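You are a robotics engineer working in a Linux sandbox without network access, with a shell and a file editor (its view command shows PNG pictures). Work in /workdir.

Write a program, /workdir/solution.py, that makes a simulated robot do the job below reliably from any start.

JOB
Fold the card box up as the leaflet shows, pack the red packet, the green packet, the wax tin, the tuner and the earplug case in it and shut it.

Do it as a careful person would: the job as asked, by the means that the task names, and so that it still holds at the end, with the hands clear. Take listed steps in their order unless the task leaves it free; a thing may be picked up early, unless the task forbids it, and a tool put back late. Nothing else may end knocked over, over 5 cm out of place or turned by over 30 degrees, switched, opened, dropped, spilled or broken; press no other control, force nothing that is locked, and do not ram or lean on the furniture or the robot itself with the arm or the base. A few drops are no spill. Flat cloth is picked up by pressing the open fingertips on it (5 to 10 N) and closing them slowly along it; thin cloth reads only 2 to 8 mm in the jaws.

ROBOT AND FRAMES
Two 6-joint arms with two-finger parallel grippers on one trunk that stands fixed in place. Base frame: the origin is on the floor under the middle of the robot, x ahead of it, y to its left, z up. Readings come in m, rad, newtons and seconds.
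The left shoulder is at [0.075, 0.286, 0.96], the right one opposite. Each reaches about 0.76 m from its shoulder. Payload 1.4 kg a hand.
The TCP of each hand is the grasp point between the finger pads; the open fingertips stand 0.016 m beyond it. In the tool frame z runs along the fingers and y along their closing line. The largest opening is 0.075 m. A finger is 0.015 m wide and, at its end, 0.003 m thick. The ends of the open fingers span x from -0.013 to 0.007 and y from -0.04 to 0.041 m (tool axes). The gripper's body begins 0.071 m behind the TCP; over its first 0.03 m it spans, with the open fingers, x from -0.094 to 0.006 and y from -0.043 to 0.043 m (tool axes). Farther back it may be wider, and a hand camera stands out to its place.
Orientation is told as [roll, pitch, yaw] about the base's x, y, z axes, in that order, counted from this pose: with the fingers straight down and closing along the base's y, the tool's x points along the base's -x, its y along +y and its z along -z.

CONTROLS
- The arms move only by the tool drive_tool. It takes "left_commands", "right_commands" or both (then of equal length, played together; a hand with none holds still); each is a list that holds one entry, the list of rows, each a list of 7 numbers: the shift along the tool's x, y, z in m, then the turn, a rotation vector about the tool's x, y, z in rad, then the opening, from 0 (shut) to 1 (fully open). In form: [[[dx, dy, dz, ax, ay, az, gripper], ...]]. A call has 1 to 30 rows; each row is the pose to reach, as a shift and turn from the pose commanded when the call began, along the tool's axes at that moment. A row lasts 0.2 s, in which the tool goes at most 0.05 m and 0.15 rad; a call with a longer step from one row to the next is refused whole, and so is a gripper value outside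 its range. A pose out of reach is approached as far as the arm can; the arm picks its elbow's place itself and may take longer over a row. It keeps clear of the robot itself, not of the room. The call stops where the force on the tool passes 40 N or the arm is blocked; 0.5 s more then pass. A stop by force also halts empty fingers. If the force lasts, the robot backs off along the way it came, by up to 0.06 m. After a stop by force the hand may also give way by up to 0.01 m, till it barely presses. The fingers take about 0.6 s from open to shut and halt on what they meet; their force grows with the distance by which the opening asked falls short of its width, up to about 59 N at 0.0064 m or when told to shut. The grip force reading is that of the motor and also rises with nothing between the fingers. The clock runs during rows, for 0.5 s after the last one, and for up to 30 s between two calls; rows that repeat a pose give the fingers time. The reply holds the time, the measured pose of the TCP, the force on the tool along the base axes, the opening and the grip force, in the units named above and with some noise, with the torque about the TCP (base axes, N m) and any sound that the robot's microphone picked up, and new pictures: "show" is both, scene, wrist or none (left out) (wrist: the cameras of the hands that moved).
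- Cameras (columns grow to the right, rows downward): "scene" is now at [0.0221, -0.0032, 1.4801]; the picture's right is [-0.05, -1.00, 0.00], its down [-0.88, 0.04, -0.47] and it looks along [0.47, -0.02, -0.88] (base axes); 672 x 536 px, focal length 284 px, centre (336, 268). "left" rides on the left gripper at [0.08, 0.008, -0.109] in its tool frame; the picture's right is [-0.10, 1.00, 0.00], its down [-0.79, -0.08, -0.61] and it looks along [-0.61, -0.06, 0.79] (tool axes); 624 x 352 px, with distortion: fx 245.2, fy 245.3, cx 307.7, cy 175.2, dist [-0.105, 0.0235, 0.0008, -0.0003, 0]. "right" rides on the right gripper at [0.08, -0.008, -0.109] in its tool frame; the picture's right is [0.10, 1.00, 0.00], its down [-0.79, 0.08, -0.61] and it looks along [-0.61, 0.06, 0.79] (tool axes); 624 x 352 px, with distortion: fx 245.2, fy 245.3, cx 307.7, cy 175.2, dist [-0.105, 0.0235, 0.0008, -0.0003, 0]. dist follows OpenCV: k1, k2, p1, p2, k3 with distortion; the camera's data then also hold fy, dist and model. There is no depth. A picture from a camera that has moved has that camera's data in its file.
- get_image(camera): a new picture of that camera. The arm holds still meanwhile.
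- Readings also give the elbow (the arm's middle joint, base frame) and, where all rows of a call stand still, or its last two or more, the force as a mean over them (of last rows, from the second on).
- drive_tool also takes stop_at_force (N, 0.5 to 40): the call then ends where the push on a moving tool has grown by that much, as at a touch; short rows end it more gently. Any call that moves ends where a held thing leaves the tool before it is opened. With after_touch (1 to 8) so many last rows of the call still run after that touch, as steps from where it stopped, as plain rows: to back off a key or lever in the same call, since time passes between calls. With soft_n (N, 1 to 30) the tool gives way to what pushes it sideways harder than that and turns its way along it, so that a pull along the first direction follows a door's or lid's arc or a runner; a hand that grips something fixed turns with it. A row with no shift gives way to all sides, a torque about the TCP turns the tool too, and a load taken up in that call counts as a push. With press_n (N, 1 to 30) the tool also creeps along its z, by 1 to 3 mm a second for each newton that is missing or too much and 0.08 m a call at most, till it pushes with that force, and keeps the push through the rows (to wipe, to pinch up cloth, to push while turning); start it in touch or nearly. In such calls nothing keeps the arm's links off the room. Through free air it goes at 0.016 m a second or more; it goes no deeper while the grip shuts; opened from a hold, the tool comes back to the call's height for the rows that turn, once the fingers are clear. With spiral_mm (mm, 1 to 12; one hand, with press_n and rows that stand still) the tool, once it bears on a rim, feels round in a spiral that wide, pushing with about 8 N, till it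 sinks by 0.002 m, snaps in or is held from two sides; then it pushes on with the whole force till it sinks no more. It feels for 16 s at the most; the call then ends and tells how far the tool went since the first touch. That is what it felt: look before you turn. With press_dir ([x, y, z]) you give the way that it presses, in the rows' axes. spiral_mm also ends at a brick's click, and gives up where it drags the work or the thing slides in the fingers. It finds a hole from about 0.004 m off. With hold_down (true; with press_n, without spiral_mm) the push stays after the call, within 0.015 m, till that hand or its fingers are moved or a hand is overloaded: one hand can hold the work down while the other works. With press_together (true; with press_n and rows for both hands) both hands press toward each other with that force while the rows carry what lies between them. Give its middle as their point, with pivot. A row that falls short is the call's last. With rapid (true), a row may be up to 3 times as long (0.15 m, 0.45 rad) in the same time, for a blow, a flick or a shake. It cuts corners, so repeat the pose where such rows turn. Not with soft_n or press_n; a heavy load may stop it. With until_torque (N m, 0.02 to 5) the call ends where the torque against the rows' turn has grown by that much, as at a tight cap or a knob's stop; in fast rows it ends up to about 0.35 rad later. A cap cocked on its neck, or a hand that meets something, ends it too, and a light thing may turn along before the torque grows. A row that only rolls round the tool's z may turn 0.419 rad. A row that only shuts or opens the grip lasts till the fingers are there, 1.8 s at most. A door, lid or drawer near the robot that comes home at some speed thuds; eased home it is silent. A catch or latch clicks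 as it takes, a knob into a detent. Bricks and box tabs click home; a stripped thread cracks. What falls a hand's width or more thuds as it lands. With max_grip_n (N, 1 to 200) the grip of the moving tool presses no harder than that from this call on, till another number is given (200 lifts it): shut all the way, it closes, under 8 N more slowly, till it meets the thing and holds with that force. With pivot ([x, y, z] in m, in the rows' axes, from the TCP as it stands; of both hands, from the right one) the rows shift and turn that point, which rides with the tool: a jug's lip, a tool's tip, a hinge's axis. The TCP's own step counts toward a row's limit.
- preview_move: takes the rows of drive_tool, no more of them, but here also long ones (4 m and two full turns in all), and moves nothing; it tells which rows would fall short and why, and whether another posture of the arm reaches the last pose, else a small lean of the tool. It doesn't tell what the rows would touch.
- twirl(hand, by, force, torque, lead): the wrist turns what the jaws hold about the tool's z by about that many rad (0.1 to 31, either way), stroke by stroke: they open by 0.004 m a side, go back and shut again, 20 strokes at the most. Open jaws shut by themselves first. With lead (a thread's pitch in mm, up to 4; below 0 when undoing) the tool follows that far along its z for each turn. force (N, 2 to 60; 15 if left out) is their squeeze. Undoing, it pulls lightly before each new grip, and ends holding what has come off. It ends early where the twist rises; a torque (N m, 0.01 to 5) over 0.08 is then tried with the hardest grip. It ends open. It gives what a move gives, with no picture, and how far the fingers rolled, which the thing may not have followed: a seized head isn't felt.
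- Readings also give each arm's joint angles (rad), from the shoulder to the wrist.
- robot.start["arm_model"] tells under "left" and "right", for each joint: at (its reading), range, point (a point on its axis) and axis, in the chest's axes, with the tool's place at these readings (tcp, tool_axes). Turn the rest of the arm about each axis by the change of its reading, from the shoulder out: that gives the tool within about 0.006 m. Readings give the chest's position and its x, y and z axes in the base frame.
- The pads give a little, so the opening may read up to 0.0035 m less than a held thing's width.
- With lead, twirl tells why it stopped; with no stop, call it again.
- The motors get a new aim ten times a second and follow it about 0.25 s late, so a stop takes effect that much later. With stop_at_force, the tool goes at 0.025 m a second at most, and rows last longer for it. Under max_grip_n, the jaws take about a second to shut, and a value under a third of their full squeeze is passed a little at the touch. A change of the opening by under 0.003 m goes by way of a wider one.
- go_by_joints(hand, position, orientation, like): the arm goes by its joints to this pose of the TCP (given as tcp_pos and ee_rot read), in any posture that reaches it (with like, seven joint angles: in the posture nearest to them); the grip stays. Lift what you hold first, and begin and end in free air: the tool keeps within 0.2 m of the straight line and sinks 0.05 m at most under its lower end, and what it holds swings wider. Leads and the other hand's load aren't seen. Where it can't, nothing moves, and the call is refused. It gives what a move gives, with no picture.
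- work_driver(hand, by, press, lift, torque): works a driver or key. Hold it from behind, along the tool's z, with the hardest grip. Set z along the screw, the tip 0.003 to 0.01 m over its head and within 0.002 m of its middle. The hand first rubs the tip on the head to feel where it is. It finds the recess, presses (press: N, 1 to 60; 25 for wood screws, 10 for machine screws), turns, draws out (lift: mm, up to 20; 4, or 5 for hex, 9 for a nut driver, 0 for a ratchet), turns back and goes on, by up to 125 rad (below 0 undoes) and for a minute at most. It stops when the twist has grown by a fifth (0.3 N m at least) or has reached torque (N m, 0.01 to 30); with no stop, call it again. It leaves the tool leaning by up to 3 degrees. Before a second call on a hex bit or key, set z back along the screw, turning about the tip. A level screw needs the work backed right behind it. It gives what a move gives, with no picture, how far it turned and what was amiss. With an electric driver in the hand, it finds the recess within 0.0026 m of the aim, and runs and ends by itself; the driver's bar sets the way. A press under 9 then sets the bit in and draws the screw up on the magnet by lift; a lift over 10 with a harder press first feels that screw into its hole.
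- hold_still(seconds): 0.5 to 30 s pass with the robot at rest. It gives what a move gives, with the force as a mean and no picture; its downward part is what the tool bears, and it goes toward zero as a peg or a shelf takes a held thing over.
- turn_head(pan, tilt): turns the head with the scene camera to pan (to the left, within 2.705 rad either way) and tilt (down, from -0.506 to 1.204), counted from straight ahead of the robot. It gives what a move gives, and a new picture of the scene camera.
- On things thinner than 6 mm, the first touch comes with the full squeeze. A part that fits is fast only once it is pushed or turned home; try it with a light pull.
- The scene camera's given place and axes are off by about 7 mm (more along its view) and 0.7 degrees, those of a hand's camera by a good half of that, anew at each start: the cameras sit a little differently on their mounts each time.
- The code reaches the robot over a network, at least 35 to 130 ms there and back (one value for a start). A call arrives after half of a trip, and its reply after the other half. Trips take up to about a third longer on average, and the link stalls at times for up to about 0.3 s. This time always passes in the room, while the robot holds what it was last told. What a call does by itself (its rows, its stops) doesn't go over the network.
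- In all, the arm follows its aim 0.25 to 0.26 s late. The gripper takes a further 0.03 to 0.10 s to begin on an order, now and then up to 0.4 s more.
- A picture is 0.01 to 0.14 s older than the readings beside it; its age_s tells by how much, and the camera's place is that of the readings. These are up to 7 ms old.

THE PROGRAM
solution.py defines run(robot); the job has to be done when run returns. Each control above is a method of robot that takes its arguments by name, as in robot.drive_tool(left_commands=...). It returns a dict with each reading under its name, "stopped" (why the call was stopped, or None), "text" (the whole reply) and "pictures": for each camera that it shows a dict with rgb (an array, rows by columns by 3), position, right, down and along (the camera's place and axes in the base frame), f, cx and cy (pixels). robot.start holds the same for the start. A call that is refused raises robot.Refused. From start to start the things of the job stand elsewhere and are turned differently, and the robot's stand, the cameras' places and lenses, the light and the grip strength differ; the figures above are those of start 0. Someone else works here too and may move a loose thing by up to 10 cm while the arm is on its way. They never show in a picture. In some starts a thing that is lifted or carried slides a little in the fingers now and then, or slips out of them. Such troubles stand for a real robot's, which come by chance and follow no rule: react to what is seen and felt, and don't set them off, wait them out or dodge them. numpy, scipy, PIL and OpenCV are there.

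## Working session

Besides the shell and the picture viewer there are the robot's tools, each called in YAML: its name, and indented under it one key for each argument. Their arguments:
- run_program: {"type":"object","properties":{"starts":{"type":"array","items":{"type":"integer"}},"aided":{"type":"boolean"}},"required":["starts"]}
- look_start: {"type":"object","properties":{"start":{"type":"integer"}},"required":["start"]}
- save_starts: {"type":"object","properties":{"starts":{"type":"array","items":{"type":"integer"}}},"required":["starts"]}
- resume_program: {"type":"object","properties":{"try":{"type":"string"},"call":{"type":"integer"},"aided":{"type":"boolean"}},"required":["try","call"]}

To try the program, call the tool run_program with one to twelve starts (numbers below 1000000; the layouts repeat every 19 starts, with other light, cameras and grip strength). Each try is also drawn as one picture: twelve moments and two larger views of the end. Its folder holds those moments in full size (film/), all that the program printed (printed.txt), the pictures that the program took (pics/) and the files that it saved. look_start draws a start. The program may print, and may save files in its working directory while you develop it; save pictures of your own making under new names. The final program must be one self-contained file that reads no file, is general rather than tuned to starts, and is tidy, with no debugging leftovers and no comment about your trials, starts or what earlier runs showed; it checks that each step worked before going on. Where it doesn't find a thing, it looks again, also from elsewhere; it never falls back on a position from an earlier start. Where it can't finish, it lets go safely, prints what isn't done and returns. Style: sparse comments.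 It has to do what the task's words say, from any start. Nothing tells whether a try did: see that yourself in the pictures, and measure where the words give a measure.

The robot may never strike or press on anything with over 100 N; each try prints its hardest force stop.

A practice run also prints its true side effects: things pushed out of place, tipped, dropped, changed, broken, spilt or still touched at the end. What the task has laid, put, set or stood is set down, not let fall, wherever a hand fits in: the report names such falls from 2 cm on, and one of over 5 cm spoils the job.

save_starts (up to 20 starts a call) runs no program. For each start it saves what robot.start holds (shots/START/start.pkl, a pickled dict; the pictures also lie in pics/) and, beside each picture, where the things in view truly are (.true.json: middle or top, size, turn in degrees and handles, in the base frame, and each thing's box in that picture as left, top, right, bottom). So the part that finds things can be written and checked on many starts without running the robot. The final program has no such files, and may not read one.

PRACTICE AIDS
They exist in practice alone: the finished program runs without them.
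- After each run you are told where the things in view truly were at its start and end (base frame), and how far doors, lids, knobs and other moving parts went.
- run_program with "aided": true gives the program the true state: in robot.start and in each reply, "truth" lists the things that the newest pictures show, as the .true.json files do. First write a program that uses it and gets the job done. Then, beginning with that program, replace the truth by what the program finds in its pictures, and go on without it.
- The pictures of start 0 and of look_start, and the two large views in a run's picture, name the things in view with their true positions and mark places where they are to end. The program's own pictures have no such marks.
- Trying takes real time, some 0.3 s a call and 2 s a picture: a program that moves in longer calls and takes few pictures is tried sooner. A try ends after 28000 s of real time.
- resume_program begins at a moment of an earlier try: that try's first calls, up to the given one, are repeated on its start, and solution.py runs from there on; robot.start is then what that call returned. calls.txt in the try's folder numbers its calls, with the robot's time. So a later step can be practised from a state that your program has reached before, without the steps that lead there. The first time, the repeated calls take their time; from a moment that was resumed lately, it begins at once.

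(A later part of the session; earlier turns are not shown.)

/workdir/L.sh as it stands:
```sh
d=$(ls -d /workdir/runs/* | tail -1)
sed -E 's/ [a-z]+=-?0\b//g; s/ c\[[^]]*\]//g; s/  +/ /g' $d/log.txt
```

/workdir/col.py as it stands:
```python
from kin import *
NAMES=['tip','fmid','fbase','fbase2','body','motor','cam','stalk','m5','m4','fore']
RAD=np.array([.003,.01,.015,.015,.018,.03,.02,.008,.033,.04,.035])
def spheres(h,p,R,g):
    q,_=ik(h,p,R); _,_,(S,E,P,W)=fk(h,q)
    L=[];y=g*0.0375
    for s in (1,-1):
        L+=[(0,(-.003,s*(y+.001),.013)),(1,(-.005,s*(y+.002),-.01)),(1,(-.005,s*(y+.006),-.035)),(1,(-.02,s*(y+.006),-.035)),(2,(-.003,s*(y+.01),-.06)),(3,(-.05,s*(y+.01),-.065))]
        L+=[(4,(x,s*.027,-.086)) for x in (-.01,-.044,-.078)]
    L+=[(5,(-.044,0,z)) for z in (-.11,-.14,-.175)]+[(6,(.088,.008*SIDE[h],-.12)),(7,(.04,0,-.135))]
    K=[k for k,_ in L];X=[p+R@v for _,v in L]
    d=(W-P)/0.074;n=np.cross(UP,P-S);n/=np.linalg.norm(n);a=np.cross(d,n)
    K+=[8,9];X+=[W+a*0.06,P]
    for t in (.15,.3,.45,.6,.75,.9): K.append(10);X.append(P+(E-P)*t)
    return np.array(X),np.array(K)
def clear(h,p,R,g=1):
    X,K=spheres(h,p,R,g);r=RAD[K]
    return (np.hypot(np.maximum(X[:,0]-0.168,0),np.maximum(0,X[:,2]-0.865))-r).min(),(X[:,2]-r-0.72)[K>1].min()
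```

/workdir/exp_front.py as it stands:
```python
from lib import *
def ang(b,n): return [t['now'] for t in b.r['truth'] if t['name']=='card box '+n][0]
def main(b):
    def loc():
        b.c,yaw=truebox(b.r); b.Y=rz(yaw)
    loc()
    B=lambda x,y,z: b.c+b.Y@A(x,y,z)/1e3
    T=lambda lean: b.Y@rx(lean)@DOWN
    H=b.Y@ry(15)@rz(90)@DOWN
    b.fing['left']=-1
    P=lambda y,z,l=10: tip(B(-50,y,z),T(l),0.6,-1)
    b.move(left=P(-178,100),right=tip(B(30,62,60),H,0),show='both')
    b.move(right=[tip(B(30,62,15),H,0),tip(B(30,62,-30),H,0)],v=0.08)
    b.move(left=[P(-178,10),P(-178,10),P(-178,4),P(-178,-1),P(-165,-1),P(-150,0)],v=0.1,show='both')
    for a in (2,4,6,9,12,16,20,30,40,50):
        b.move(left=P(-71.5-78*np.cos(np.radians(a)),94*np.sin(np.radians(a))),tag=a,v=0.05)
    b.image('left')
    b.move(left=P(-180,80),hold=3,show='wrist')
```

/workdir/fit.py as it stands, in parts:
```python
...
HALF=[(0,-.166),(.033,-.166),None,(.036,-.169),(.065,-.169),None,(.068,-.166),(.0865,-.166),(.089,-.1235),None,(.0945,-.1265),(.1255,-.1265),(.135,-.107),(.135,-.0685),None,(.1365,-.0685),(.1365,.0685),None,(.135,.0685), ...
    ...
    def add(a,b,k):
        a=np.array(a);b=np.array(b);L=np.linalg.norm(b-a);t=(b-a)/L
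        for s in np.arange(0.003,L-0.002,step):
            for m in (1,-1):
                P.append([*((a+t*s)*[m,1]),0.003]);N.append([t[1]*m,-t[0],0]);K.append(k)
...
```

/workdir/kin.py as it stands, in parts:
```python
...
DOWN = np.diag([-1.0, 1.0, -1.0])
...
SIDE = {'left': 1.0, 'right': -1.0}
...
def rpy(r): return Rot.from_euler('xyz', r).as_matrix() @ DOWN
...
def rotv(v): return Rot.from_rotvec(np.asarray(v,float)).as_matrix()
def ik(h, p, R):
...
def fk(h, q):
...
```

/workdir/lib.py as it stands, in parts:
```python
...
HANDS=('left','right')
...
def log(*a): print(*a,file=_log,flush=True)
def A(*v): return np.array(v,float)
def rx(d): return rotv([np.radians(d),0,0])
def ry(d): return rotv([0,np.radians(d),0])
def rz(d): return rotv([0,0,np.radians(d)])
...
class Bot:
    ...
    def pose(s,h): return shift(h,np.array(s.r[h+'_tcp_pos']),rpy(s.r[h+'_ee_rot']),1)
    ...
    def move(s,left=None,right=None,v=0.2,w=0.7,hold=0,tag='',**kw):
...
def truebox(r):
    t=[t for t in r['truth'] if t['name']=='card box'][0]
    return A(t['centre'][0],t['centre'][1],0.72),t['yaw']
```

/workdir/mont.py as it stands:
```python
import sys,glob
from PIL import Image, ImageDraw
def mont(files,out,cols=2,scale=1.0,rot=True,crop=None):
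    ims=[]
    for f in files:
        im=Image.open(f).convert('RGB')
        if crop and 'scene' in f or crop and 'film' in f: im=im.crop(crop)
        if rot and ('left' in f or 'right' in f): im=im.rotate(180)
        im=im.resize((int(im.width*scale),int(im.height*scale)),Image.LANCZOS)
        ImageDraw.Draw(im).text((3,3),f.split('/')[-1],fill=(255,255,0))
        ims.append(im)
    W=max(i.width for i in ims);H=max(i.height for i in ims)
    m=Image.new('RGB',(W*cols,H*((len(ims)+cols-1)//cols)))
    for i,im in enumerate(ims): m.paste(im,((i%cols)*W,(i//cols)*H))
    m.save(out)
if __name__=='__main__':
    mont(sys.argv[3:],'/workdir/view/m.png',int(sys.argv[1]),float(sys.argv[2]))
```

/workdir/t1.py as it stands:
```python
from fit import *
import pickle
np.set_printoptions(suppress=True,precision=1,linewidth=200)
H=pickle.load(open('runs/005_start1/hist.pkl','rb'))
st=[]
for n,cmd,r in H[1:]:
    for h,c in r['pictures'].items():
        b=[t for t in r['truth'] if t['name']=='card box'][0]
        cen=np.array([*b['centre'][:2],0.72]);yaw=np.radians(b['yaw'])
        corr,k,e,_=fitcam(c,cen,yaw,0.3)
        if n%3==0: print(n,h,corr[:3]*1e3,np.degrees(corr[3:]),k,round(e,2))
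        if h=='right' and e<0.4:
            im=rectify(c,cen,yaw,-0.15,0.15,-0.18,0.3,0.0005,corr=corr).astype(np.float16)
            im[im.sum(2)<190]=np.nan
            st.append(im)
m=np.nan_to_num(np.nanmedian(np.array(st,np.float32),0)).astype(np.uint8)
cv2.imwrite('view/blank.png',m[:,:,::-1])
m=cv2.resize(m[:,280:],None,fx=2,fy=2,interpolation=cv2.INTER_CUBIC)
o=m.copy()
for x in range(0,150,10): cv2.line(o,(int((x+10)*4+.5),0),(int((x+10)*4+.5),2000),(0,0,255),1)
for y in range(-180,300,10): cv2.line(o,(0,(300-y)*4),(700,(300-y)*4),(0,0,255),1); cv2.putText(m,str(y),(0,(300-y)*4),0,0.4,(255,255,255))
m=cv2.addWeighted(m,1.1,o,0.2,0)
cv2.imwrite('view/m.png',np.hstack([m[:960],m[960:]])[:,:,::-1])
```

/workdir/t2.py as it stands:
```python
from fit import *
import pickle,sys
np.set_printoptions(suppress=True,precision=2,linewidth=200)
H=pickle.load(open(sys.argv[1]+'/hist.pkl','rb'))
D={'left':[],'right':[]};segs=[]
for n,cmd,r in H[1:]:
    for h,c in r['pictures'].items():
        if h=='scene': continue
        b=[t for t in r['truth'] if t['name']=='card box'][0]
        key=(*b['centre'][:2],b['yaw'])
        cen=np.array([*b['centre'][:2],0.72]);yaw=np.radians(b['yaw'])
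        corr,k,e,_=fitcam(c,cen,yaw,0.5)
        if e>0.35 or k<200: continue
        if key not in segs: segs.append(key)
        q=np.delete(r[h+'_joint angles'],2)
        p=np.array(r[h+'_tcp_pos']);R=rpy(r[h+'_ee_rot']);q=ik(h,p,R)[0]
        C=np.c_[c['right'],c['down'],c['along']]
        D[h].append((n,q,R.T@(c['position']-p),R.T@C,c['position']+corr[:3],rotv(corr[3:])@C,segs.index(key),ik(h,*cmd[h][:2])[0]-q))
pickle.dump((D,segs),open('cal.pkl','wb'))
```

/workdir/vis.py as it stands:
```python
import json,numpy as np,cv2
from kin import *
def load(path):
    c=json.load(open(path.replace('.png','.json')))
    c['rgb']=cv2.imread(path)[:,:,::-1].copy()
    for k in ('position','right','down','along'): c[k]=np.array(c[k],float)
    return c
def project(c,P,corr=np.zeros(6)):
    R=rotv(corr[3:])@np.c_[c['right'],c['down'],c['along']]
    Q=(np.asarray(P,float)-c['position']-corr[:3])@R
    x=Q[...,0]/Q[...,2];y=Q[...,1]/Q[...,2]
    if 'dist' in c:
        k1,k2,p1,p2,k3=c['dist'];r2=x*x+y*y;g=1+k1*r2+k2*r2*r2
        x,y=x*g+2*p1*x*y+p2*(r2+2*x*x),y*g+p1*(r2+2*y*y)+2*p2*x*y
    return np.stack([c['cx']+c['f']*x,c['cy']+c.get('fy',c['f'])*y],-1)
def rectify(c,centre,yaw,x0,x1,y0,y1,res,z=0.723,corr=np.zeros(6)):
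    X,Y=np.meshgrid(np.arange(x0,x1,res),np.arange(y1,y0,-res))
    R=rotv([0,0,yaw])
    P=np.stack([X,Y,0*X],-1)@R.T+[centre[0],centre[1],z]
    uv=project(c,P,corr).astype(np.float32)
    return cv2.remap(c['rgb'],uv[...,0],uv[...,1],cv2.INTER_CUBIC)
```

```bash
cd /workdir && for d in runs/*; do echo $d $(wc -l < $d/calls.txt); done | tr '\n' ';'; cat > t6.py <<'E'
import pickle,sys
from kin import *
np.set_printoptions(suppress=True,precision=2,linewidth=200)
H=pickle.load(open(sys.argv[1]+'/hist.pkl','rb'))
print(H[3][2]['text'])
for h in ('left','right'):
    last=None;E=[];S=[]
    for n,cmd,r in H:
        qc=ik(h,*cmd[h][:2])[0];q=ik(h,np.array(r[h+'_tcp_pos']),rpy(r[h+'_ee_rot']))[0]
        if last is not None and abs(qc-last[0]).max()>1e-3:
            t=Rot.from_matrix(cmd[h][1].T@last[2]).as_rotvec()
            qb=ik(h,cmd[h][0]*0.9+last[1]*0.1,cmd[h][1]@rotv(t*0.1))[0]
            print(h[0],n,np.degrees(qc-q),np.degrees(qc-qb).round(1))
        last=(qc,*cmd[h][:2])
E
python3 t6.py runs/014_start8
```

```text
runs/002_start0 19;runs/003_start0 4;runs/004_start0 9;runs/005_start1 49;runs/006_start1 26;runs/007_start1 38;runs/008_start1 38;runs/009_start1 32;runs/010_start1 4;runs/011_start1 6;runs/012_start1 1;runs/013_start1 1803;runs/014_start8 31;runs/015_start8 31;runs/016_start1 112;runs/017_start8 13;runs/018_start1 11;runs/019_start1 6;t: 11.9
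left_tcp_pos: [0.2794, 0.1371, 0.8167]
left_ee_rot: [0.419, 0.025, -1.225]
left_wrist_force: [1.6, -1.3, 0.1]
left_wrist_torque: [0.01, 0.07, 0.08]
left_finger_gap: 0.075
left_gripper_force: 0.1
left_joint angles: [0.93, 0.291, 0.0, 2.271, 0.475, 1.977, -0.321]
left_elbow: [0.1176, 0.2251, 1.2128]
right_tcp_pos: [0.3238, -0.3987, 0.9328]
right_ee_rot: [-0.021, -0.021, 0.035]
right_wrist_force: [-0.7, 1.5, 0.1]
right_wrist_torque: [-0.05, 0.02, -0.05]
right_finger_gap: 0.0749
right_gripper_force: 0.1
right_joint angles: [-0.298, 0.183, 0.0, 1.81, 1.122, 1.585, -0.335]
right_elbow: [0.1276, -0.3219, 1.2212]
left joints allow a turn about the tool's z of: [0.698, -2.443]
chest position: [0.0002, -0.0001, 0.9599]
chest axes: [[1.0, 0.0, 0.0], [0.0, 1.0, 0.0], [0.0, 0.0, 1.0]]
head pan, tilt: [-0.284, 1.105]
l 2 [-0.09  0.26  0.61 -1.34  0.8   1.53] [ 4.5  3.8 -2.7 -0.9  2.4 -6. ]
l 3 [-0.13  0.14  0.78 -0.85  0.33  2.47] [-2.5  1.5 -1.1 -0.7 -3.8  4.9]
l 4 [ 0.44 -0.53  1.07 -1.16  0.92  1.46] [ 3.5 -3.8  5.6 -3.7  2.9 -1.9]
l 5 [-0.34  0.15  0.52 -0.58  0.23  1.87] [-1.6  3.4 -4.8  4.2 -1.5  2.7]
l 6 [-0.02 -0.49  0.92 -0.94  0.16  1.97] [-3.5 -0.4  0.7  0.  -4.3 -2.1]
l 7 [ 0.07  0.46  0.38 -0.94  1.03  2.31] [ 1.5  1.  -1.4  0.4  0.9  5.9]
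l 8 [-0.36  0.56  0.42 -0.83  0.51  1.66] [-0.1  0.9 -0.4  0.8 -0.1 -0.9]
l 9 [ 0.32 -0.54  1.12 -1.37  0.95  1.84] [ 3.2 -0.3  1.5 -0.9  3.7 -3.4]
l 10 [-0.01 -0.63  0.95 -1.39  0.4   1.72] [-1.2 -0.1 -0.1 -1.1 -0.2 -5. ]
l 11 [-0.14 -0.51  0.68 -0.93  0.45  2.32] [-1.8 -0.   1.3 -0.9 -4.3  0.4]
l 12 [ 0.25 -0.51  0.8  -0.9   0.86  2.35] [ 1.  -0.4 -0.5  1.4  3.2  1.8]
l 13 [-0.21 -0.44  0.77 -1.05  0.21  1.68] [-1.  -2.9  3.1 -2.1 -1.9 -5.5]
l 14 [ 0.1   0.37  0.24 -0.65  0.99  2.22] [ 0.   1.3 -1.   0.5  0.6  5.3]
l 15 [-0.12  0.43  0.53 -1.12  0.2   1.49] [ 0.1  0.4  0.5 -1.2 -1.5 -1.6]
l 16 [-0.04 -0.26  0.31 -0.22  0.79  2.25] [-4.9  2.4 -6.   4.7  0.8  1. ]
r 17 [-1.33  1.07 -0.25  0.7  -0.37  0.76] [ 4.8  5.3 -5.3 -1.   1.7 -1.9]
r 18 [-1.43  1.38 -0.57  1.44 -1.34  1.35] [-1.8  1.4 -0.6  0.3 -3.6  3.4]
r 19 [-1.36  0.56 -0.5   1.19 -0.84  0.89] [ -0.4  -1.7   6.   -8.    0.4 -13.5]
r 20 [-1.2  -0.32  0.93  0.31 -1.04  1.49] [-1.7 -4.2  7.3 -3.8 -2.1  9.6]
r 21 [-1.5   0.78 -0.11  0.96 -1.46  1.25] [-0.6  2.2 -3.4  3.  -2.   0.6]
r 22 [-1.63  0.84 -0.39  1.28 -0.88  0.79] [-0.4 -0.3  0.5 -0.8  1.3 -6.7]
r 23 [-0.97  1.3  -1.2   1.45 -0.36  1.85] [ 3.3  1.1 -1.4  1.   3.6  6.2]
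r 24 [-1.47  0.29  0.14  0.75 -0.63  0.66] [ -0.6  -0.7   2.2  -2.1   1.9 -10.4]
r 25 [-1.22  0.02  0.59  0.69 -0.34  1.3 ] [ 3.3 -5.2  9.4 -7.9  5.  19.9]
r 26 [-1.51  1.46 -1.28  1.53 -1.07  0.81] [-0.7  4.9 -7.8  8.5 -0.5 -7.3]
r 27 [-1.28  0.27  0.31  0.88 -0.73  0.73] [ 1.1 -2.5  4.7 -5.4  2.1 -3.3]
r 28 [-1.11  1.59 -1.37  1.75 -0.87  1.4 ] [  1.    6.1 -11.4   8.6   0.8   4.7]
r 29 [-1.65  0.25  0.4   0.7  -1.58  1.21] [ -1.2  -0.2   6.7 -11.9  -4.    9. ]
r 30 [-1.13 -0.27  0.98  0.2  -0.65  0.64] [  0.3  -4.    8.6  -8.2   2.1 -14.6]
r 31 [-1.7   1.22 -0.56  1.11 -0.9   1.11] [-8.5  2.6 -5.7  5.2  1.   2.5]
```

```bash
cd /workdir && cat > exp.py <<'E'
from lib import *
from col import clear
def main(b):
    c,yaw=truebox(b.r)
    rng=np.random.default_rng(1)
    park={h:(A(0.32,0.4*SIDE[h],0.93),rz(0)@DOWN,1) for h in HANDS}
    b.move(**park,show='both')
    for h in HANDS:
      for p in (A(.3,.2*SIDE[h],.85),A(.42,.02*SIDE[h],.8)):
        q0=ik(h,p,DOWN)[0]
        b.move(**{h:(p,DOWN,1)})
        for d in (-2,-1,0,.1,.2,.3,.4,.2,0,-.2,-.4,-.6,-.8,-1):
            q=q0+np.radians(d)*A(1,1,-1,1,1,1)
            b.move(**{h:(*fk(h,q)[:2],1)},hold=1)
            log('Q',h,d,np.degrees(ik(h,*b.pose(h))[0]-q0).round(2)*A(1,1,-1,1,1,1))
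      b.move(**{h:park[h]})
    for h in HANDS:
        k=0
        while k<14:
            az=np.degrees(np.arctan2(c[1]-0.3*SIDE[h],c[0]-0.06))
            R=rz(az)@ry(rng.uniform(-35,25))@rx(rng.uniform(-35,35))@rz(rng.uniform(-100,100))@DOWN
            look=R@[-0.61,0,0.79]; cam=R@[0.08,0,-0.109]
            if look[2]>-0.55: continue
            z=rng.uniform(0.78,0.86)
            tgt=c+A(*rng.uniform(-0.06,0.06,2),0)
            p=tgt-look*((z+cam[2]-0.72)/-look[2])-cam
            if ik(h,p,R)[1]<0.2 or min(clear(h,p,R))<0.04: continue
            try: b.move(**{h:(p,R,1)},hold=5,show='wrist')
            except RuntimeError: continue
            k+=1
        b.move(**{h:[(b.cmd[h][0]*[1,1,0]+[0,0,0.85],b.cmd[h][1]),park[h]]})
E
```

```text
(no output)
```

run_program:
  starts: [8]
  aided: true

```text
start 8: the program ran to its end; ended at 171 s after 93 calls; force stops 0; side effects: none; picture: runs/020_start8/film.png
truly, at the start (base frame, m): card box middle [0.394, 0.086, 0.721], turned -12.0 degrees; red packet middle [0.486, -0.279, 0.734], turned -125.0 degrees; card box inside top [0.395, 0.088, 0.723], turned -12.0 degrees; green packet middle [0.435, -0.352, 0.734], turned -125.0 degrees; wax tin middle [0.43, -0.237, 0.734], turned -125.0 degrees; tuner middle [0.378, -0.311, 0.734], turned -125.0 degrees; earplug case middle [0.348, -0.235, 0.734], turned -125.0 degrees; goods tray middle [0.404, -0.274, 0.726], turned -125.0 degrees; card box left front ear middle [0.262, 0.016, 0.721], turned to -0.0 degrees (shut 90.0, open 0.0); card box left side middle [0.283, 0.11, 0.721], turned to 0.0 degrees (shut 90.0, open 0.0); card box front wall middle [0.374, -0.006, 0.721], turned to -0.0 degrees (shut 90.0, open 0.0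); card box wall top middle [0.369, -0.032, 0.721], turned to -0.0 degrees (shut 90.0, open 0.0); card box inner wall middle [0.363, -0.056, 0.721], turned to 0.0 degrees (shut 90.0, open 0.0); card box left back ear middle [0.303, 0.202, 0.721], turned to 0.0 degrees (shut 90.0, open 0.0); card box back wall middle [0.415, 0.178, 0.721], turned to -0.0 degrees (shut 90.0, open 0.0); card box right front ear middle [0.485, -0.033, 0.721], turned to -0.0 degrees (shut 90.0, open 0.0)
truly, at the end (base frame, m): card box middle [0.394, 0.086, 0.721], turned -12.0 degrees; red packet middle [0.486, -0.279, 0.734], turned -125.0 degrees; card box inside top [0.395, 0.088, 0.723], turned -12.0 degrees; green packet middle [0.435, -0.352, 0.734], turned -125.0 degrees; wax tin middle [0.43, -0.237, 0.734], turned -125.0 degrees; tuner middle [0.378, -0.311, 0.734], turned -125.0 degrees; earplug case middle [0.348, -0.235, 0.734], turned -125.0 degrees; card box left lid wing middle [0.333, 0.29, 0.721], turned to 0.0 degrees (shut 90.0, open 0.0); card box lid flap middle [0.452, 0.347, 0.721], turned to 0.0 degrees (shut 90.0, open 0.0); card box lid middle [0.434, 0.265, 0.721], turned to 0.0 degrees (shut 90.0, open 0.0); goods tray middle [0.404, -0.274, 0.726], turned -125.0 degrees; card box left back ear middle [0.303, 0.202, 0.721], turned to 0.0 degrees (shut 90.0, open 0.0); card box back wall middle [0.415, 0.178, 0.721], turned to -0.0 degrees (shut 90.0, open 0.0); card box right lid wing middle [0.536, 0.245, 0.721], turned to 0.0 degrees (shut 90.0, open 0.0); card box left side middle [0.283, 0.11, 0.721], turned to 0.0 degrees (shut 90.0, open 0.0); card box right back ear middle [0.526, 0.153, 0.721], turned to 0.0 degrees (shut 90.0, open 0.0)
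truly, parts that move: card box left front ear turns from 90 (shut) to 0 (open) degrees: -0 at the start, -0 to -0 on the way, -0 at the end; card box left side turns from 90 (shut) to 0 (open) degrees: 0 at the start, 0 to 0 on the way, 0 at the end; card box front wall turns from 90 (shut) to 0 (open) degrees: -0 at the start, -0 to -0 on the way, -0 at the end; card box wall top turns from 90 (shut) to 0 (open) degrees: -0 at the start, -0 to -0 on the way, -0 at the end; card box inner wall turns from 90 (shut) to 0 (open) degrees: 0 at the start, 0 to 0 on the way, 0 at the end; card box left back ear turns from 90 (shut) to 0 (open) degrees: 0 at the start, 0 to 0 on the way, 0 at the end; card box back wall turns from 90 (shut) to 0 (open) degrees: -0 at the start, -0 to -0 on the way, -0 at the end; card box right front ear turns from 90 (shut) to 0 (open) degrees: -0 at the start, -0 to -0 on the way, -0 at the end
```

```bash
cd /workdir && sh L.sh | grep -E '^(Q|ERR)' | sed 's/Q //' && python3 t2.py runs/020_start8 && python3 t3.py
```

```text
left -2 [-1.49 -1.78 -1.62 -1.29 -1.68 -1.67]
left -1 [-1.21 -1.44 -1.14 -0.81 -1.39 -1.1 ]
left 0 [-0.14 -0.41 -0.14 0.24 -0.38 -0.24]
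left 0.1 [-0.14 -0.41 -0.14 0.24 -0.38 -0.24]
left 0.2 [-0.03 -0.33 -0.25 0.16 -0.11 -0.19]
left 0.3 [ 0.07 -0.13 0.04 0.2 -0.21 -0.09]
left 0.4 [ 0.15 0.15 0.13 0.28 -0.01 -0.12]
left 0.2 [ 0.17 0.16 0.14 0.28 -0.01 -0.1 ]
left 0 [-0. 0.16 0.2 0.29 0.01 -0.16]
left -0.2 [ 0.05 0.19 0.25 0.07 0.04 -0.11]
left -0.4 [-0.14 -0. -0.12 -0.31 -0.32 -0.25]
left -0.6 [-0.32 -0.04 -0.15 -0.3 -0.33 -0.32]
left -0.8 [-0.65 -0.3 -0.58 -0.69 -0.62 -0.54]
left -1 [-0.65 -0.29 -0.59 -0.72 -0.62 -0.54]
left -2 [-1.85 -1.31 -1.75 -1.7 -1.83 -1.77]
left -1 [-1.24 -1.33 -1.12 -1.08 -1.21 -1.29]
left 0 [-0.11 -0.32 -0.29 -0.24 -0.32 -0.42]
left 0.1 [-0. -0.39 -0.3 -0.33 -0.34 -0.32]
left 0.2 [ 0.08 -0.29 -0.29 -0.38 -0.37 -0.24]
left 0.3 [ 0.24 -0.06 0.09 0.01 -0.03 0.1 ]
left 0.4 [ 0.36 0.07 -0.02 0.04 -0.06 0.29]
left 0.2 [ 0.29 -0.08 -0.16 -0.05 0.01 0.27]
left 0 [ 0.19 -0.06 -0.07 0.02 0. 0.17]
left -0.2 [ 0.12 -0.05 0.22 0.24 -0.09 0.21]
left -0.4 [-0.15 -0.02 0.27 0.17 -0.4 -0.06]
left -0.6 [-0.36 -0.36 -0.77 -0.73 -0.48 -0.22]
left -0.8 [-0.41 -0.48 -0.68 -0.72 -0.48 -0.27]
left -1 [-0.49 -0.47 -0.66 -0.72 -0.48 -0.35]
right -2 [-1.68 -1.29 -1.47 -1.93 -1.65 -1.85]
right -1 [-1.14 -0.91 -0.85 -0.83 -1.26 -1.39]
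right 0 [-0.1 -0.49 -0.36 -0.2 -0.38 -0.42]
right 0.1 [-0.08 -0.49 -0.36 -0.2 -0.38 -0.4 ]
right 0.2 [ 0.08 -0.31 -0.22 -0.08 -0.11 -0.13]
right 0.3 [ 0.19 0. -0.05 0. -0.02 0.08]
right 0.4 [0.34 0.01 0. 0.09 0.07 0.24]
right 0.2 [0.22 0.08 0.08 0.15 0.05 0.23]
right 0 [0.17 0.07 0.04 0.06 0.08 0.07]
right -0.2 [-0.16 0. -0. 0.1 -0.21 -0.15]
right -0.4 [-0.39 -0.22 -0.36 -0.25 -0.47 -0.38]
right -0.6 [-0.33 -0.45 -0.55 -0.47 -0.32 -0.31]
right -0.8 [-0.5 -0.53 -0.55 -0.46 -0.51 -0.58]
right -1 [-0.62 -0.49 -0.52 -0.42 -0.7 -0.71]
right -2 [-1.7 -1.15 -0.99 -1.02 -1.91 -1.75]
right -1 [-1.1 -1.39 -1.31 -1.06 -1.45 -1.04]
right 0 [ 0.02 -0.58 -0.17 -0.22 -0.29 0.13]
right 0.1 [ 0.02 -0.57 -0.18 -0.24 -0.29 0.13]
right 0.2 [ 0.18 -0.12 0.42 0.37 -0.06 0.16]
right 0.3 [ 0.27 -0. 0.5 0.39 0.02 0.25]
right 0.4 [0.33 0.27 0.67 0.41 0.08 0.3 ]
right 0.2 [0.29 0.24 0.62 0.38 0.07 0.38]
right 0 [0.19 0.28 0.7 0.42 0.08 0.27]
right -0.2 [ 0.04 0.14 -0.08 -0.22 -0.11 0.12]
right -0.4 [-0.12 0.09 -0.2 -0.29 -0.1 0.02]
right -0.6 [-0.44 -0.03 -0.42 -0.5 -0.42 -0.3 ]
right -0.8 [-0.75 -0.56 -1.04 -0.93 -0.79 -0.49]
right -1 [-0.89 -0.62 -1.12 -0.95 -0.78 -0.63]
left off 14 rms [1.25 1.27 0.82 0.72 0.53 0.69] med [1.04 0.74 0.56 0.52 0.32 0.62] 
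  off [-1.53  0.38 -0.32  3.37 -1.45 -1.61] cam [ 2.5   1.92 -1.46] [ 0.13 -0.08  0.06] 
  flex [-0. -0. -0. -0. -0.  0.] lash [-0.  0. -0. -0.  0.  0.] [-0.  0.  0.]
left flex 14 rms [1.05 1.38 0.6  0.93 0.55 0.55] med [0.92 1.02 0.37 0.9  0.36 0.43] 
  off [-1.75  1.03 -1.46  3.96 -1.63 -1.77] cam [2.6  1.92 0.06] [-0.08 -0.    0.06] 
  flex [ 0.   -0.26  0.42  0.4   0.47  0.43] lash [-0. -0. -0.  0.  0.  0.] [-0.  0.  0.]
right off 14 rms [1.83 1.79 1.37 0.59 1.09 0.92] med [1.35 1.26 0.9  0.3  0.67 0.43] 
  off [ 1.12 -0.34  1.76 -6.4   0.6  -1.35] cam [-4.22  5.85  1.68] [ 0.29 -0.29 -0.33] 
  flex [ 0.  0.  0. -0.  0. -0.] lash [ 0.  0.  0. -0. -0.  0.] [-0.  0. -0.]
right flex 14 rms [2.18 2.14 0.77 0.79 1.71 0.87] med [1.61 1.59 0.49 0.42 1.07 0.5 ] 
  off [ 1.68 -3.65  3.23 -7.01  0.53 -1.31] cam [-5.52  5.56  4.28] [ 0.32 -0.23 -0.32] 
  flex [-0.    0.79  0.91 -0.19  0.61 -0.06] lash [ 0.  0.  0. -0. -0. -0.] [0. 0. 0.]
```

```bash
cd /workdir && python3 - <<'E'
import json,glob
S=set()
for s in range(19):
    for f in glob.glob(f'shots/{s}/**/*scene.true.json',recursive=True):
        T=json.load(open(f)); T=T if isinstance(T,list) else T.get('things',T)
        for t in T:
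            if t['name'] in('card box','card box inside','card box lid'): S.add((t['name'],tuple(t['size'])))
print(S)
E
python3 t2.py runs/014_start8; cp cal.pkl cal8a.pkl; python3 t2.py runs/020_start8; cp cal.pkl cal8b.pkl
cat > t7.py <<'E'
from fit import *
import pickle
np.set_printoptions(suppress=True,precision=2,linewidth=200)
D,segs=pickle.load(open('cal8b.pkl','rb'))
def grav(h,q):
    def U(q):
        p,R,(S,E,P,W)=fk(h,q)
        return 9.81*(1.47*(S+E)[2]/2+0.98*(E+P)[2]/2+0.47*(0.3*P+0.7*W)[2]+0.4*(W+R[:,2]*0.03)[2]+0.55*(W+R[:,2]*0.08)[2]+0.08*(p+R@[.07,0,-.11])[2])
    return np.array([(U(q+d)-U(q-d))/2e-4 for d in np.eye(6)*1e-4])
for h in D:
  G=[grav(h,d[1]) for d in D[h]]
  for mode in ('off','base','base tilt','base flex','base lash','base scale','base tilt flex lash scale'):
    def f(x):
        o=[]
        for (n,q,cp,cR,tp,tR,s,dq),g in zip(D[h],G):
            qq=q+x[:6]
            if 'flex' in mode: qq=qq-x[12:18]*g/[1,5,5,1,1,.3]
            if 'lash' in mode: qq=qq-x[18:24]*np.tanh(g/0.03)
            if 'scale' in mode: qq=qq+x[30:36]*(q-[.5,.5,1.5,1,1.57,0])
            p,R,_=fk(h,qq)
            P=p+R@(cp+x[6:9]);C=R@rotv(x[9:12])@cR
            if 'tilt' in mode: S=np.array([.06,.3*SIDE[h],.96]);M=rotv([*x[36:38],0]);P=S+M@(P-S);C=M@C
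            if 'base' in mode: P=P+x[24:27]
            b=x[27:30];cen=np.array([*segs[s][:2],0.72]);B=rotv([0,0,b[2]])
            T=B@(tp-cen)+cen+[b[0],b[1],0];TR=B@tR
            l=cR.T@(np.array([-.03,0,.05])-cp)
            o+=[(P+C@l-T-TR@l)/1e-3,Rot.from_matrix(C@TR.T).as_rotvec()/0.004]
        return np.r_[np.concatenate(o),x[:6]/.05,x[6:9]/.004,x[9:12]/.01,x[12:24]/.02,x[24:27]/.005,x[27:30]/[3e-4,3e-4,.005],x[30:]/.01]
    r=least_squares(f,np.zeros(38),x_scale=0.01,loss='soft_l1')
    e=r.fun[:6*len(D[h])].reshape(-1,6)
    print(h,mode,len(e),'rms',np.sqrt((e**2).mean(0)),'off',np.degrees(r.x[:6]),'cam',r.x[6:9]*1e3,np.degrees(r.x[9:12]),'\n  ',*[f'{k} {v}' for k,v in dict(flex=np.degrees(r.x[12:18]),lash=np.degrees(r.x[18:24]),base=r.x[24:27]*1e3,scale=r.x[30:36]*100,tilt=np.degrees(r.x[36:])).items() if k in mode])
E
python3 t7.py
```

```text
left off 14 rms [1.29 1.31 0.87 0.74 0.55 0.67] off [-1.54  0.36 -0.35  3.39 -1.42 -1.66] cam [ 2.29  1.82 -1.31] [ 0.15 -0.06 -0.01] 
  
left base 14 rms [0.66 0.67 0.51 0.63 0.5  0.75] off [-0.84 -0.13  1.21  2.44 -1.5  -1.64] cam [ 3.56  2.09 -4.66] [ 0.08 -0.16 -0.01] 
   base [16.17  0.9  -0.86]
left base tilt 14 rms [0.69 0.66 0.48 0.6  0.45 0.71] off [-0.75 -0.35  1.33  2.35 -1.65 -1.56] cam [ 3.61  2.37 -4.8 ] [ 0.11 -0.13 -0.03] 
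   base [16.64  0.98 -0.79] tilt [0.24 0.04]
left base flex 14 rms [0.53 0.66 0.45 0.58 0.38 0.52] off [-0.83 -0.49  0.88  2.84 -1.58 -1.64] cam [ 3.51  2.08 -2.95] [-0.   -0.05 -0.01] 
   flex [-0.    0.13  0.08  0.42  0.72  0.73] base [15.96  1.21 -0.6 ]
left base lash 14 rms [0.53 0.69 0.48 0.51 0.39 0.51] off [-0.87 -0.05  0.77  2.78 -1.56 -1.7 ] cam [ 3.55  2.02 -3.17] [-0.   -0.15 -0.01] 
   lash [-0.   -0.01  0.12  0.13  0.09  0.19] base [15.65  1.09 -0.04]
left base scale 14 rms [0.6  0.63 0.44 0.55 0.38 0.4 ] off [-0.83 -0.03  0.37  3.08 -1.55 -1.63] cam [ 3.46  2.12 -4.  ] [ 0.02 -0.14 -0.01] 
   base [14.4   1.86 -2.28] scale [-0.89  0.19  0.26 -0.38 -0.5   0.15]
left base tilt flex lash scale 14 rms [0.37 0.62 0.44 0.39 0.33 0.41] off [-0.75 -0.23  0.44  3.26 -1.61 -1.57] cam [ 3.5   2.3  -3.48] [ 0.03 -0.1  -0.02] 
   flex [ 0.    0.09  0.13  0.01  0.5  -0.04] lash [ 0.   -0.04  0.07  0.19  0.02  0.07] base [15.39  1.71 -2.71] scale [-0.51  0.27  0.01  0.02 -0.3   0.15] tilt [-0.05 -0.23]
right off 14 rms [1.9  2.03 1.43 0.61 1.11 0.92] off [ 1.26 -0.42  2.05 -6.58  0.6  -1.46] cam [-3.99  6.22  1.13] [ 0.3  -0.3  -0.24] 
  
right base 14 rms [0.85 1.01 0.99 0.56 0.99 0.93] off [ 0.29  0.87 -0.5  -5.45  0.63 -1.35] cam [-4.92  5.4   4.86] [ 0.23 -0.25 -0.2 ] 
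   base [-22.58  -0.9    2.77]
right base tilt 14 rms [0.98 0.67 0.57 0.47 0.76 0.76] off [ 0.49  1.13 -0.59 -5.45 -0.08 -1.01] cam [-4.61  4.91  4.35] [ 0.15 -0.27 -0.18] 
   base [-22.17  -1.97   1.8 ] tilt [-0.47 -0.77]
right base flex 14 rms [0.75 1.05 0.79 0.5  0.83 0.9 ] off [ 0.31 -1.45 -0.49 -4.8   0.56 -1.34] cam [-5.36  5.15  6.04] [ 0.27 -0.09 -0.2 ] 
   flex [ 0.    0.55  0.43  0.42  0.51 -0.32] base [-21.22  -0.12  -2.49]
right base lash 14 rms [0.86 1.01 0.99 0.58 1.02 0.9 ] off [ 0.29  0.74 -0.38 -5.5   0.63 -1.35] cam [-4.93  5.41  4.84] [ 0.22 -0.24 -0.2 ] 
   lash [ 0.    0.11 -0.06 -0.01  0.01 -0.05] base [-22.48  -0.89   2.84]
right base scale 14 rms [0.73 0.86 0.94 0.54 0.97 0.85] off [ 0.37 -0.07 -0.16 -5.09  0.57 -1.32] cam [-5.08  5.24  3.94] [ 0.25 -0.18 -0.2 ] 
   base [-21.42   0.11  -2.54] scale [-0.7   0.58 -0.45 -0.57 -0.31  0.12]
right base tilt flex lash scale 14 rms [0.84 0.63 0.44 0.35 0.51 0.59] off [ 0.55  0.09 -0.42 -5.09 -0.21 -0.89] cam [-4.89  4.66  4.43] [ 0.14 -0.05 -0.17] 
   flex [-0.    0.3   0.22  0.38  0.54  0.06] lash [ 0.    0.01 -0.07 -0.02  0.11  0.16] base [-21.49  -1.27  -2.5 ] scale [-0.62 -0.1  -0.29 -0.2  -0.13  0.25] tilt [-0.23 -1.12]Traceback (most recent call last):
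  File "<stdin>", line 7, in <module>
KeyError: 'size'
```

```bash
cd /workdir
ls shots/0 shots/0/pics; python3 - <<'E'
from mont import *
import json
mont([f'shots/{s}/pics/000_scene.png' for s in range(19)],'view/m.png',5,0.75,crop=(90,60,590,400))
T=json.load(open('shots/0/pics/000_scene.true.json'));print(str(T)[:600])
E
```

```text
shots/0:
pics
start.pkl

shots/0/pics:
000_left.json
000_left.png
000_left.true.json
000_right.json
000_right.png
000_right.true.json
000_scene.json
000_scene.png
000_scene.true.json
{'time_s': 0.0, 'things': [{'name': 'card box', 'centre': [0.404, 0.181, 0.721], 'size': [0.183, 0.143, 0.003], 'yaw': -97.0, 'tilt': 0, 'foot_top_z': [0.72, 0.723], 'box': [232, 252, 302, 298]}, {'name': 'red packet', 'centre': [0.529, -0.194, 0.734], 'size': [0.056, 0.04, 0.018], 'yaw': 172.0, 'tilt': 0, 'foot_top_z': [0.725, 0.743], 'box': [382, 222, 396, 240]}, {'name': 'card box inside', 'top': [0.406, 0.18, 0.723], 'size': [0.156, 0.106], 'yaw': -97.0}, {'name': 'green packet', 'centre': [0.441, -0.182, 0.734], 'size': [0.05, 0.034, 0.018], 'yaw': 172.0, 'tilt': 0, 'foot_top_z': [0.725, 
```

View /workdir/view/m.png

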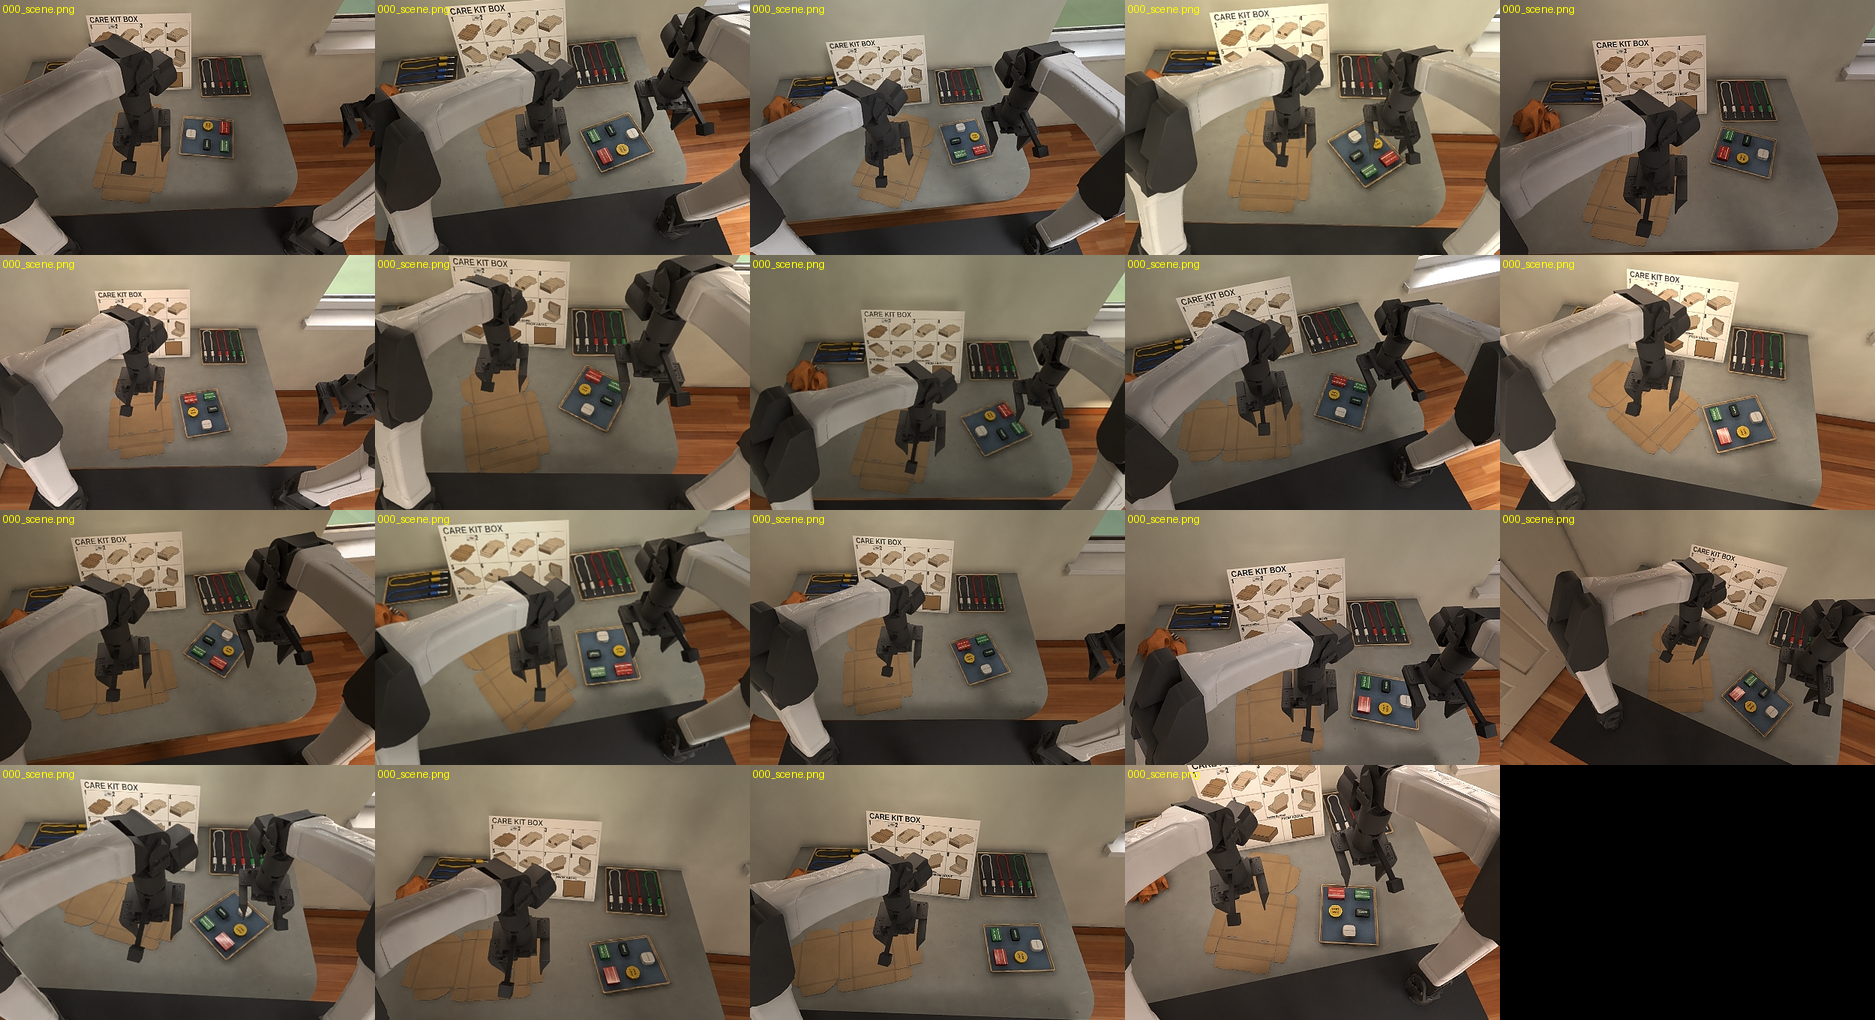

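```bash
cd /workdir && cat > t8.py <<'E'
from vis import *
from fit import HALF
S=set();ims=[]
for s in range(19):
    T=json.load(open(f'shots/{s}/pics/000_scene.true.json'))['things']
    for t in T:
        if 'size' in t and t['name'] in('card box','goods tray'): S.add((t['name'],tuple(t['size'])))
    c=load(f'shots/{s}/pics/000_scene.png')
    res=0.003
    im=rectify(c,(0,0),-np.pi/2,-.62,.5,.1,.9,res)
    px=lambda p:(int((-p[1]+.62)/res),int((.9-p[0])/res))
    for x in np.arange(.1,.9,.1): cv2.line(im,px((x,-1)),px((x,1)),(90,90,90))
    for y in np.arange(-.5,.7,.1): cv2.line(im,px((0,y)),px((1,y)),(255,255,255) if abs(y)<.01 else (90,90,90))
    for y in (.3,-.3): cv2.circle(im,px((.06,y)),int(.47/res),(0,255,255))
    b=[t for t in T if t['name']=='card box']
    if b:
        b=b[0];H=[p for p in HALF if p];H=np.array(H+[(-x,y) for x,y in H[::-1]])
        P=H@rotv([0,0,np.radians(b['yaw'])])[:2,:2].T+b['centre'][:2]
        cv2.polylines(im,[np.array([px(p) for p in P])],True,(255,0,255))
    cv2.putText(im,str(s),(5,20),0,.7,(255,255,0),2);ims.append(im)
ims.append(ims[0]*0)
cv2.imwrite('view/m.png',np.vstack([np.hstack(ims[i:i+5]) for i in range(0,20,5)])[...,::-1]);print(S)
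E
python3 t8.py
```

```text
{('goods tray', (0.19, 0.22, 0.012)), ('card box', (0.183, 0.143, 0.003))}
```

View /workdir/view/m.png

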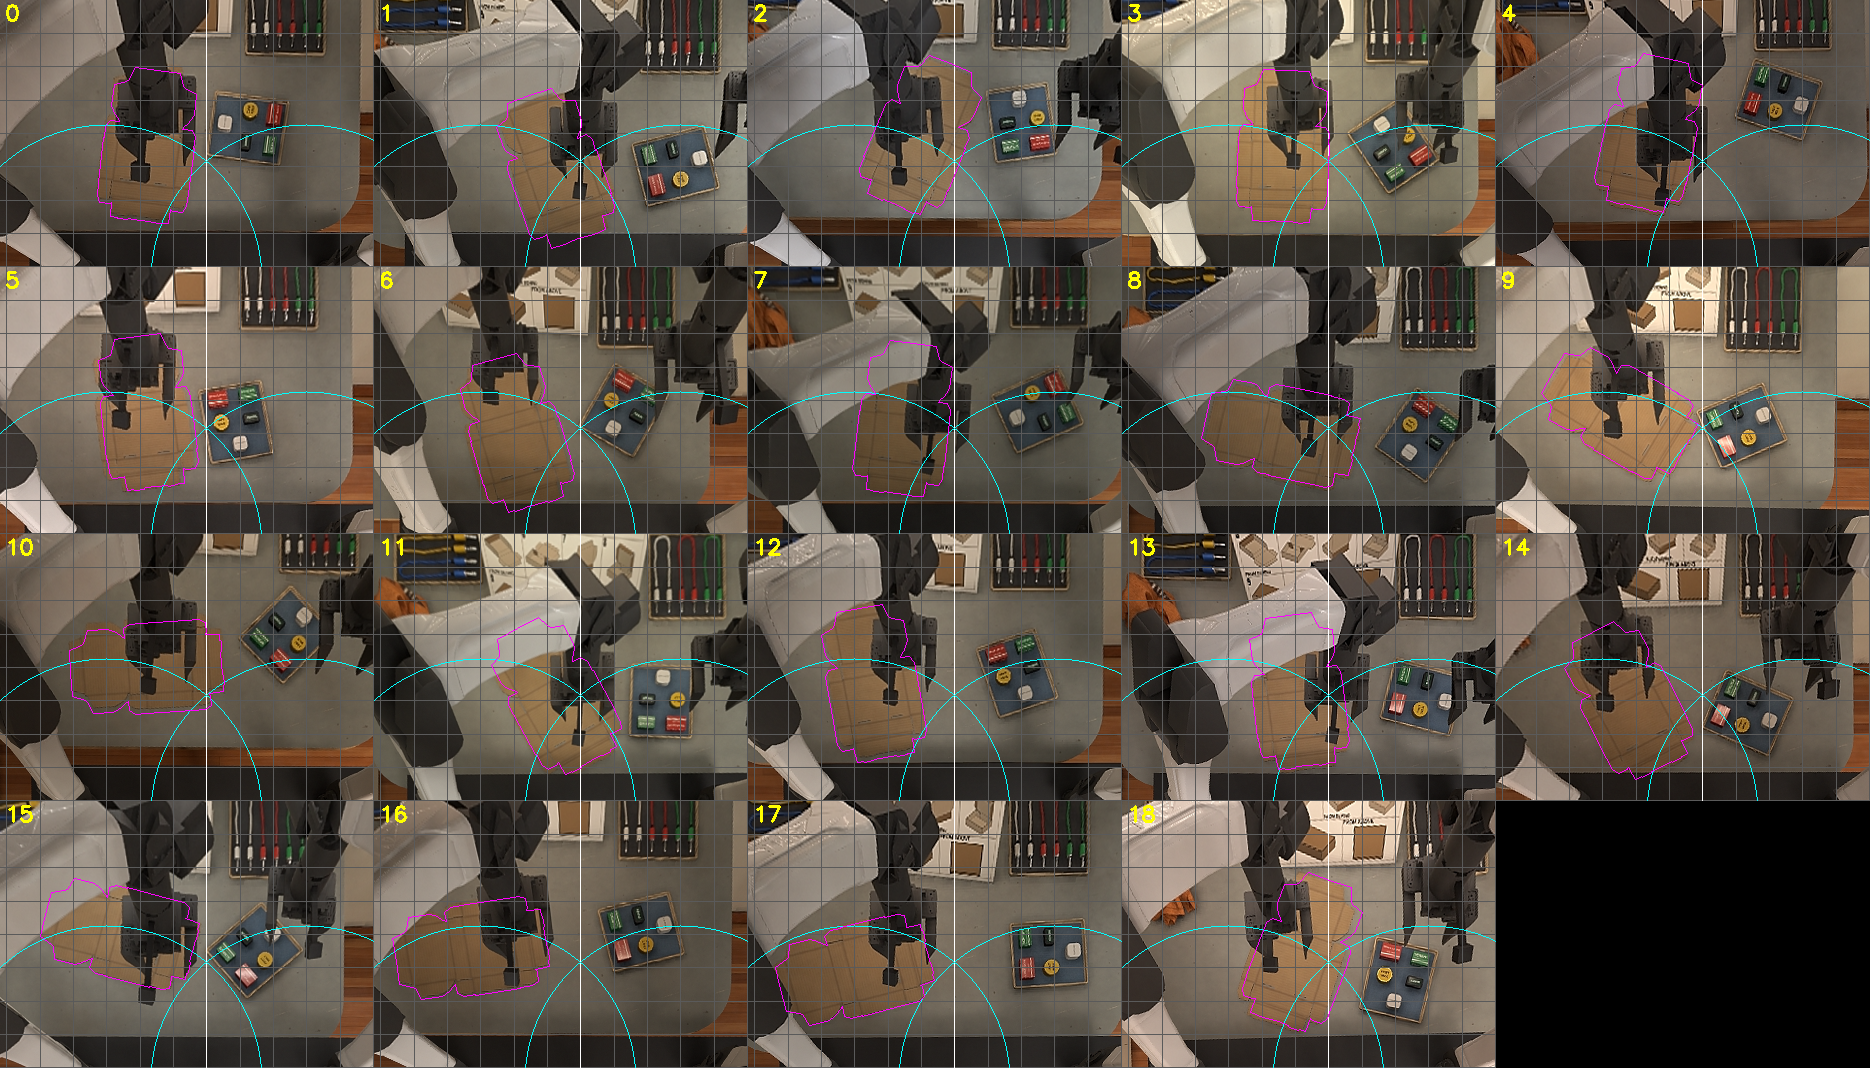

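```bash
cd /workdir && mkdir -p old && mv t1.py t4.py t5.py t6.py exp_front.py old/ && python3 - <<'E'
import pickle,cv2
from vis import *
ims=[]
for run in ('005_start1','020_start8'):
    H=pickle.load(open(f'runs/{run}/hist.pkl','rb'))
    for h in ('left','right'):
        r=[r for n,cmd,r in H[1:] if h in r['pictures']][3];c=r['pictures'][h]
        p=np.array(r[h+'_tcp_pos']);R=rpy(r[h+'_ee_rot'])
        for s in (1,-1):
            uv=project(c,p+R@[0,s*.0375,.016]);u,v=uv.round().astype(int)
            im=cv2.resize(c['rgb'][v-20:v+40,u-25:u+25],None,fx=4,fy=4,interpolation=cv2.INTER_NEAREST)
            cv2.circle(im,(102,82),2,(0,255,0));ims.append(im)
cv2.imwrite('view/m.png',np.vstack([np.hstack(ims),cv2.resize(c['rgb'],(1600,902))[300:]])[...,::-1]);print({k:v for k,v in c.items() if k!='rgb'}, list(r))
E
```

```text
{'position': array([ 0.3166, -0.0895,  0.973 ]), 'right': array([-0.0459,  0.8869,  0.4596]), 'down': array([ 0.9709, -0.0685,  0.2293]), 'along': array([ 0.2348,  0.4568, -0.8581]), 'f': 245.2, 'cx': 307.7, 'cy': 175.2, 'fy': 245.3, 'dist': array([-0.105 ,  0.0235,  0.0008, -0.0003,  0.    ]), 'model': 'radial', 'age_s': 0.03} ['stopped', 'text', 't', 'left_tcp_pos', 'left_ee_rot', 'left_wrist_force', 'left_mean force', 'left_wrist_torque', 'left_finger_gap', 'left_gripper_force', 'left_joint angles', 'left_elbow', 'right_tcp_pos', 'right_ee_rot', 'right_wrist_force', 'right_mean force', 'right_wrist_torque', 'right_finger_gap', 'right_gripper_force', 'right_joint angles', 'right_elbow', "right joints allow a turn about the tool's z of", 'chest position', 'chest axes', 'head pan, tilt', 'truth', 'pictures']
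```

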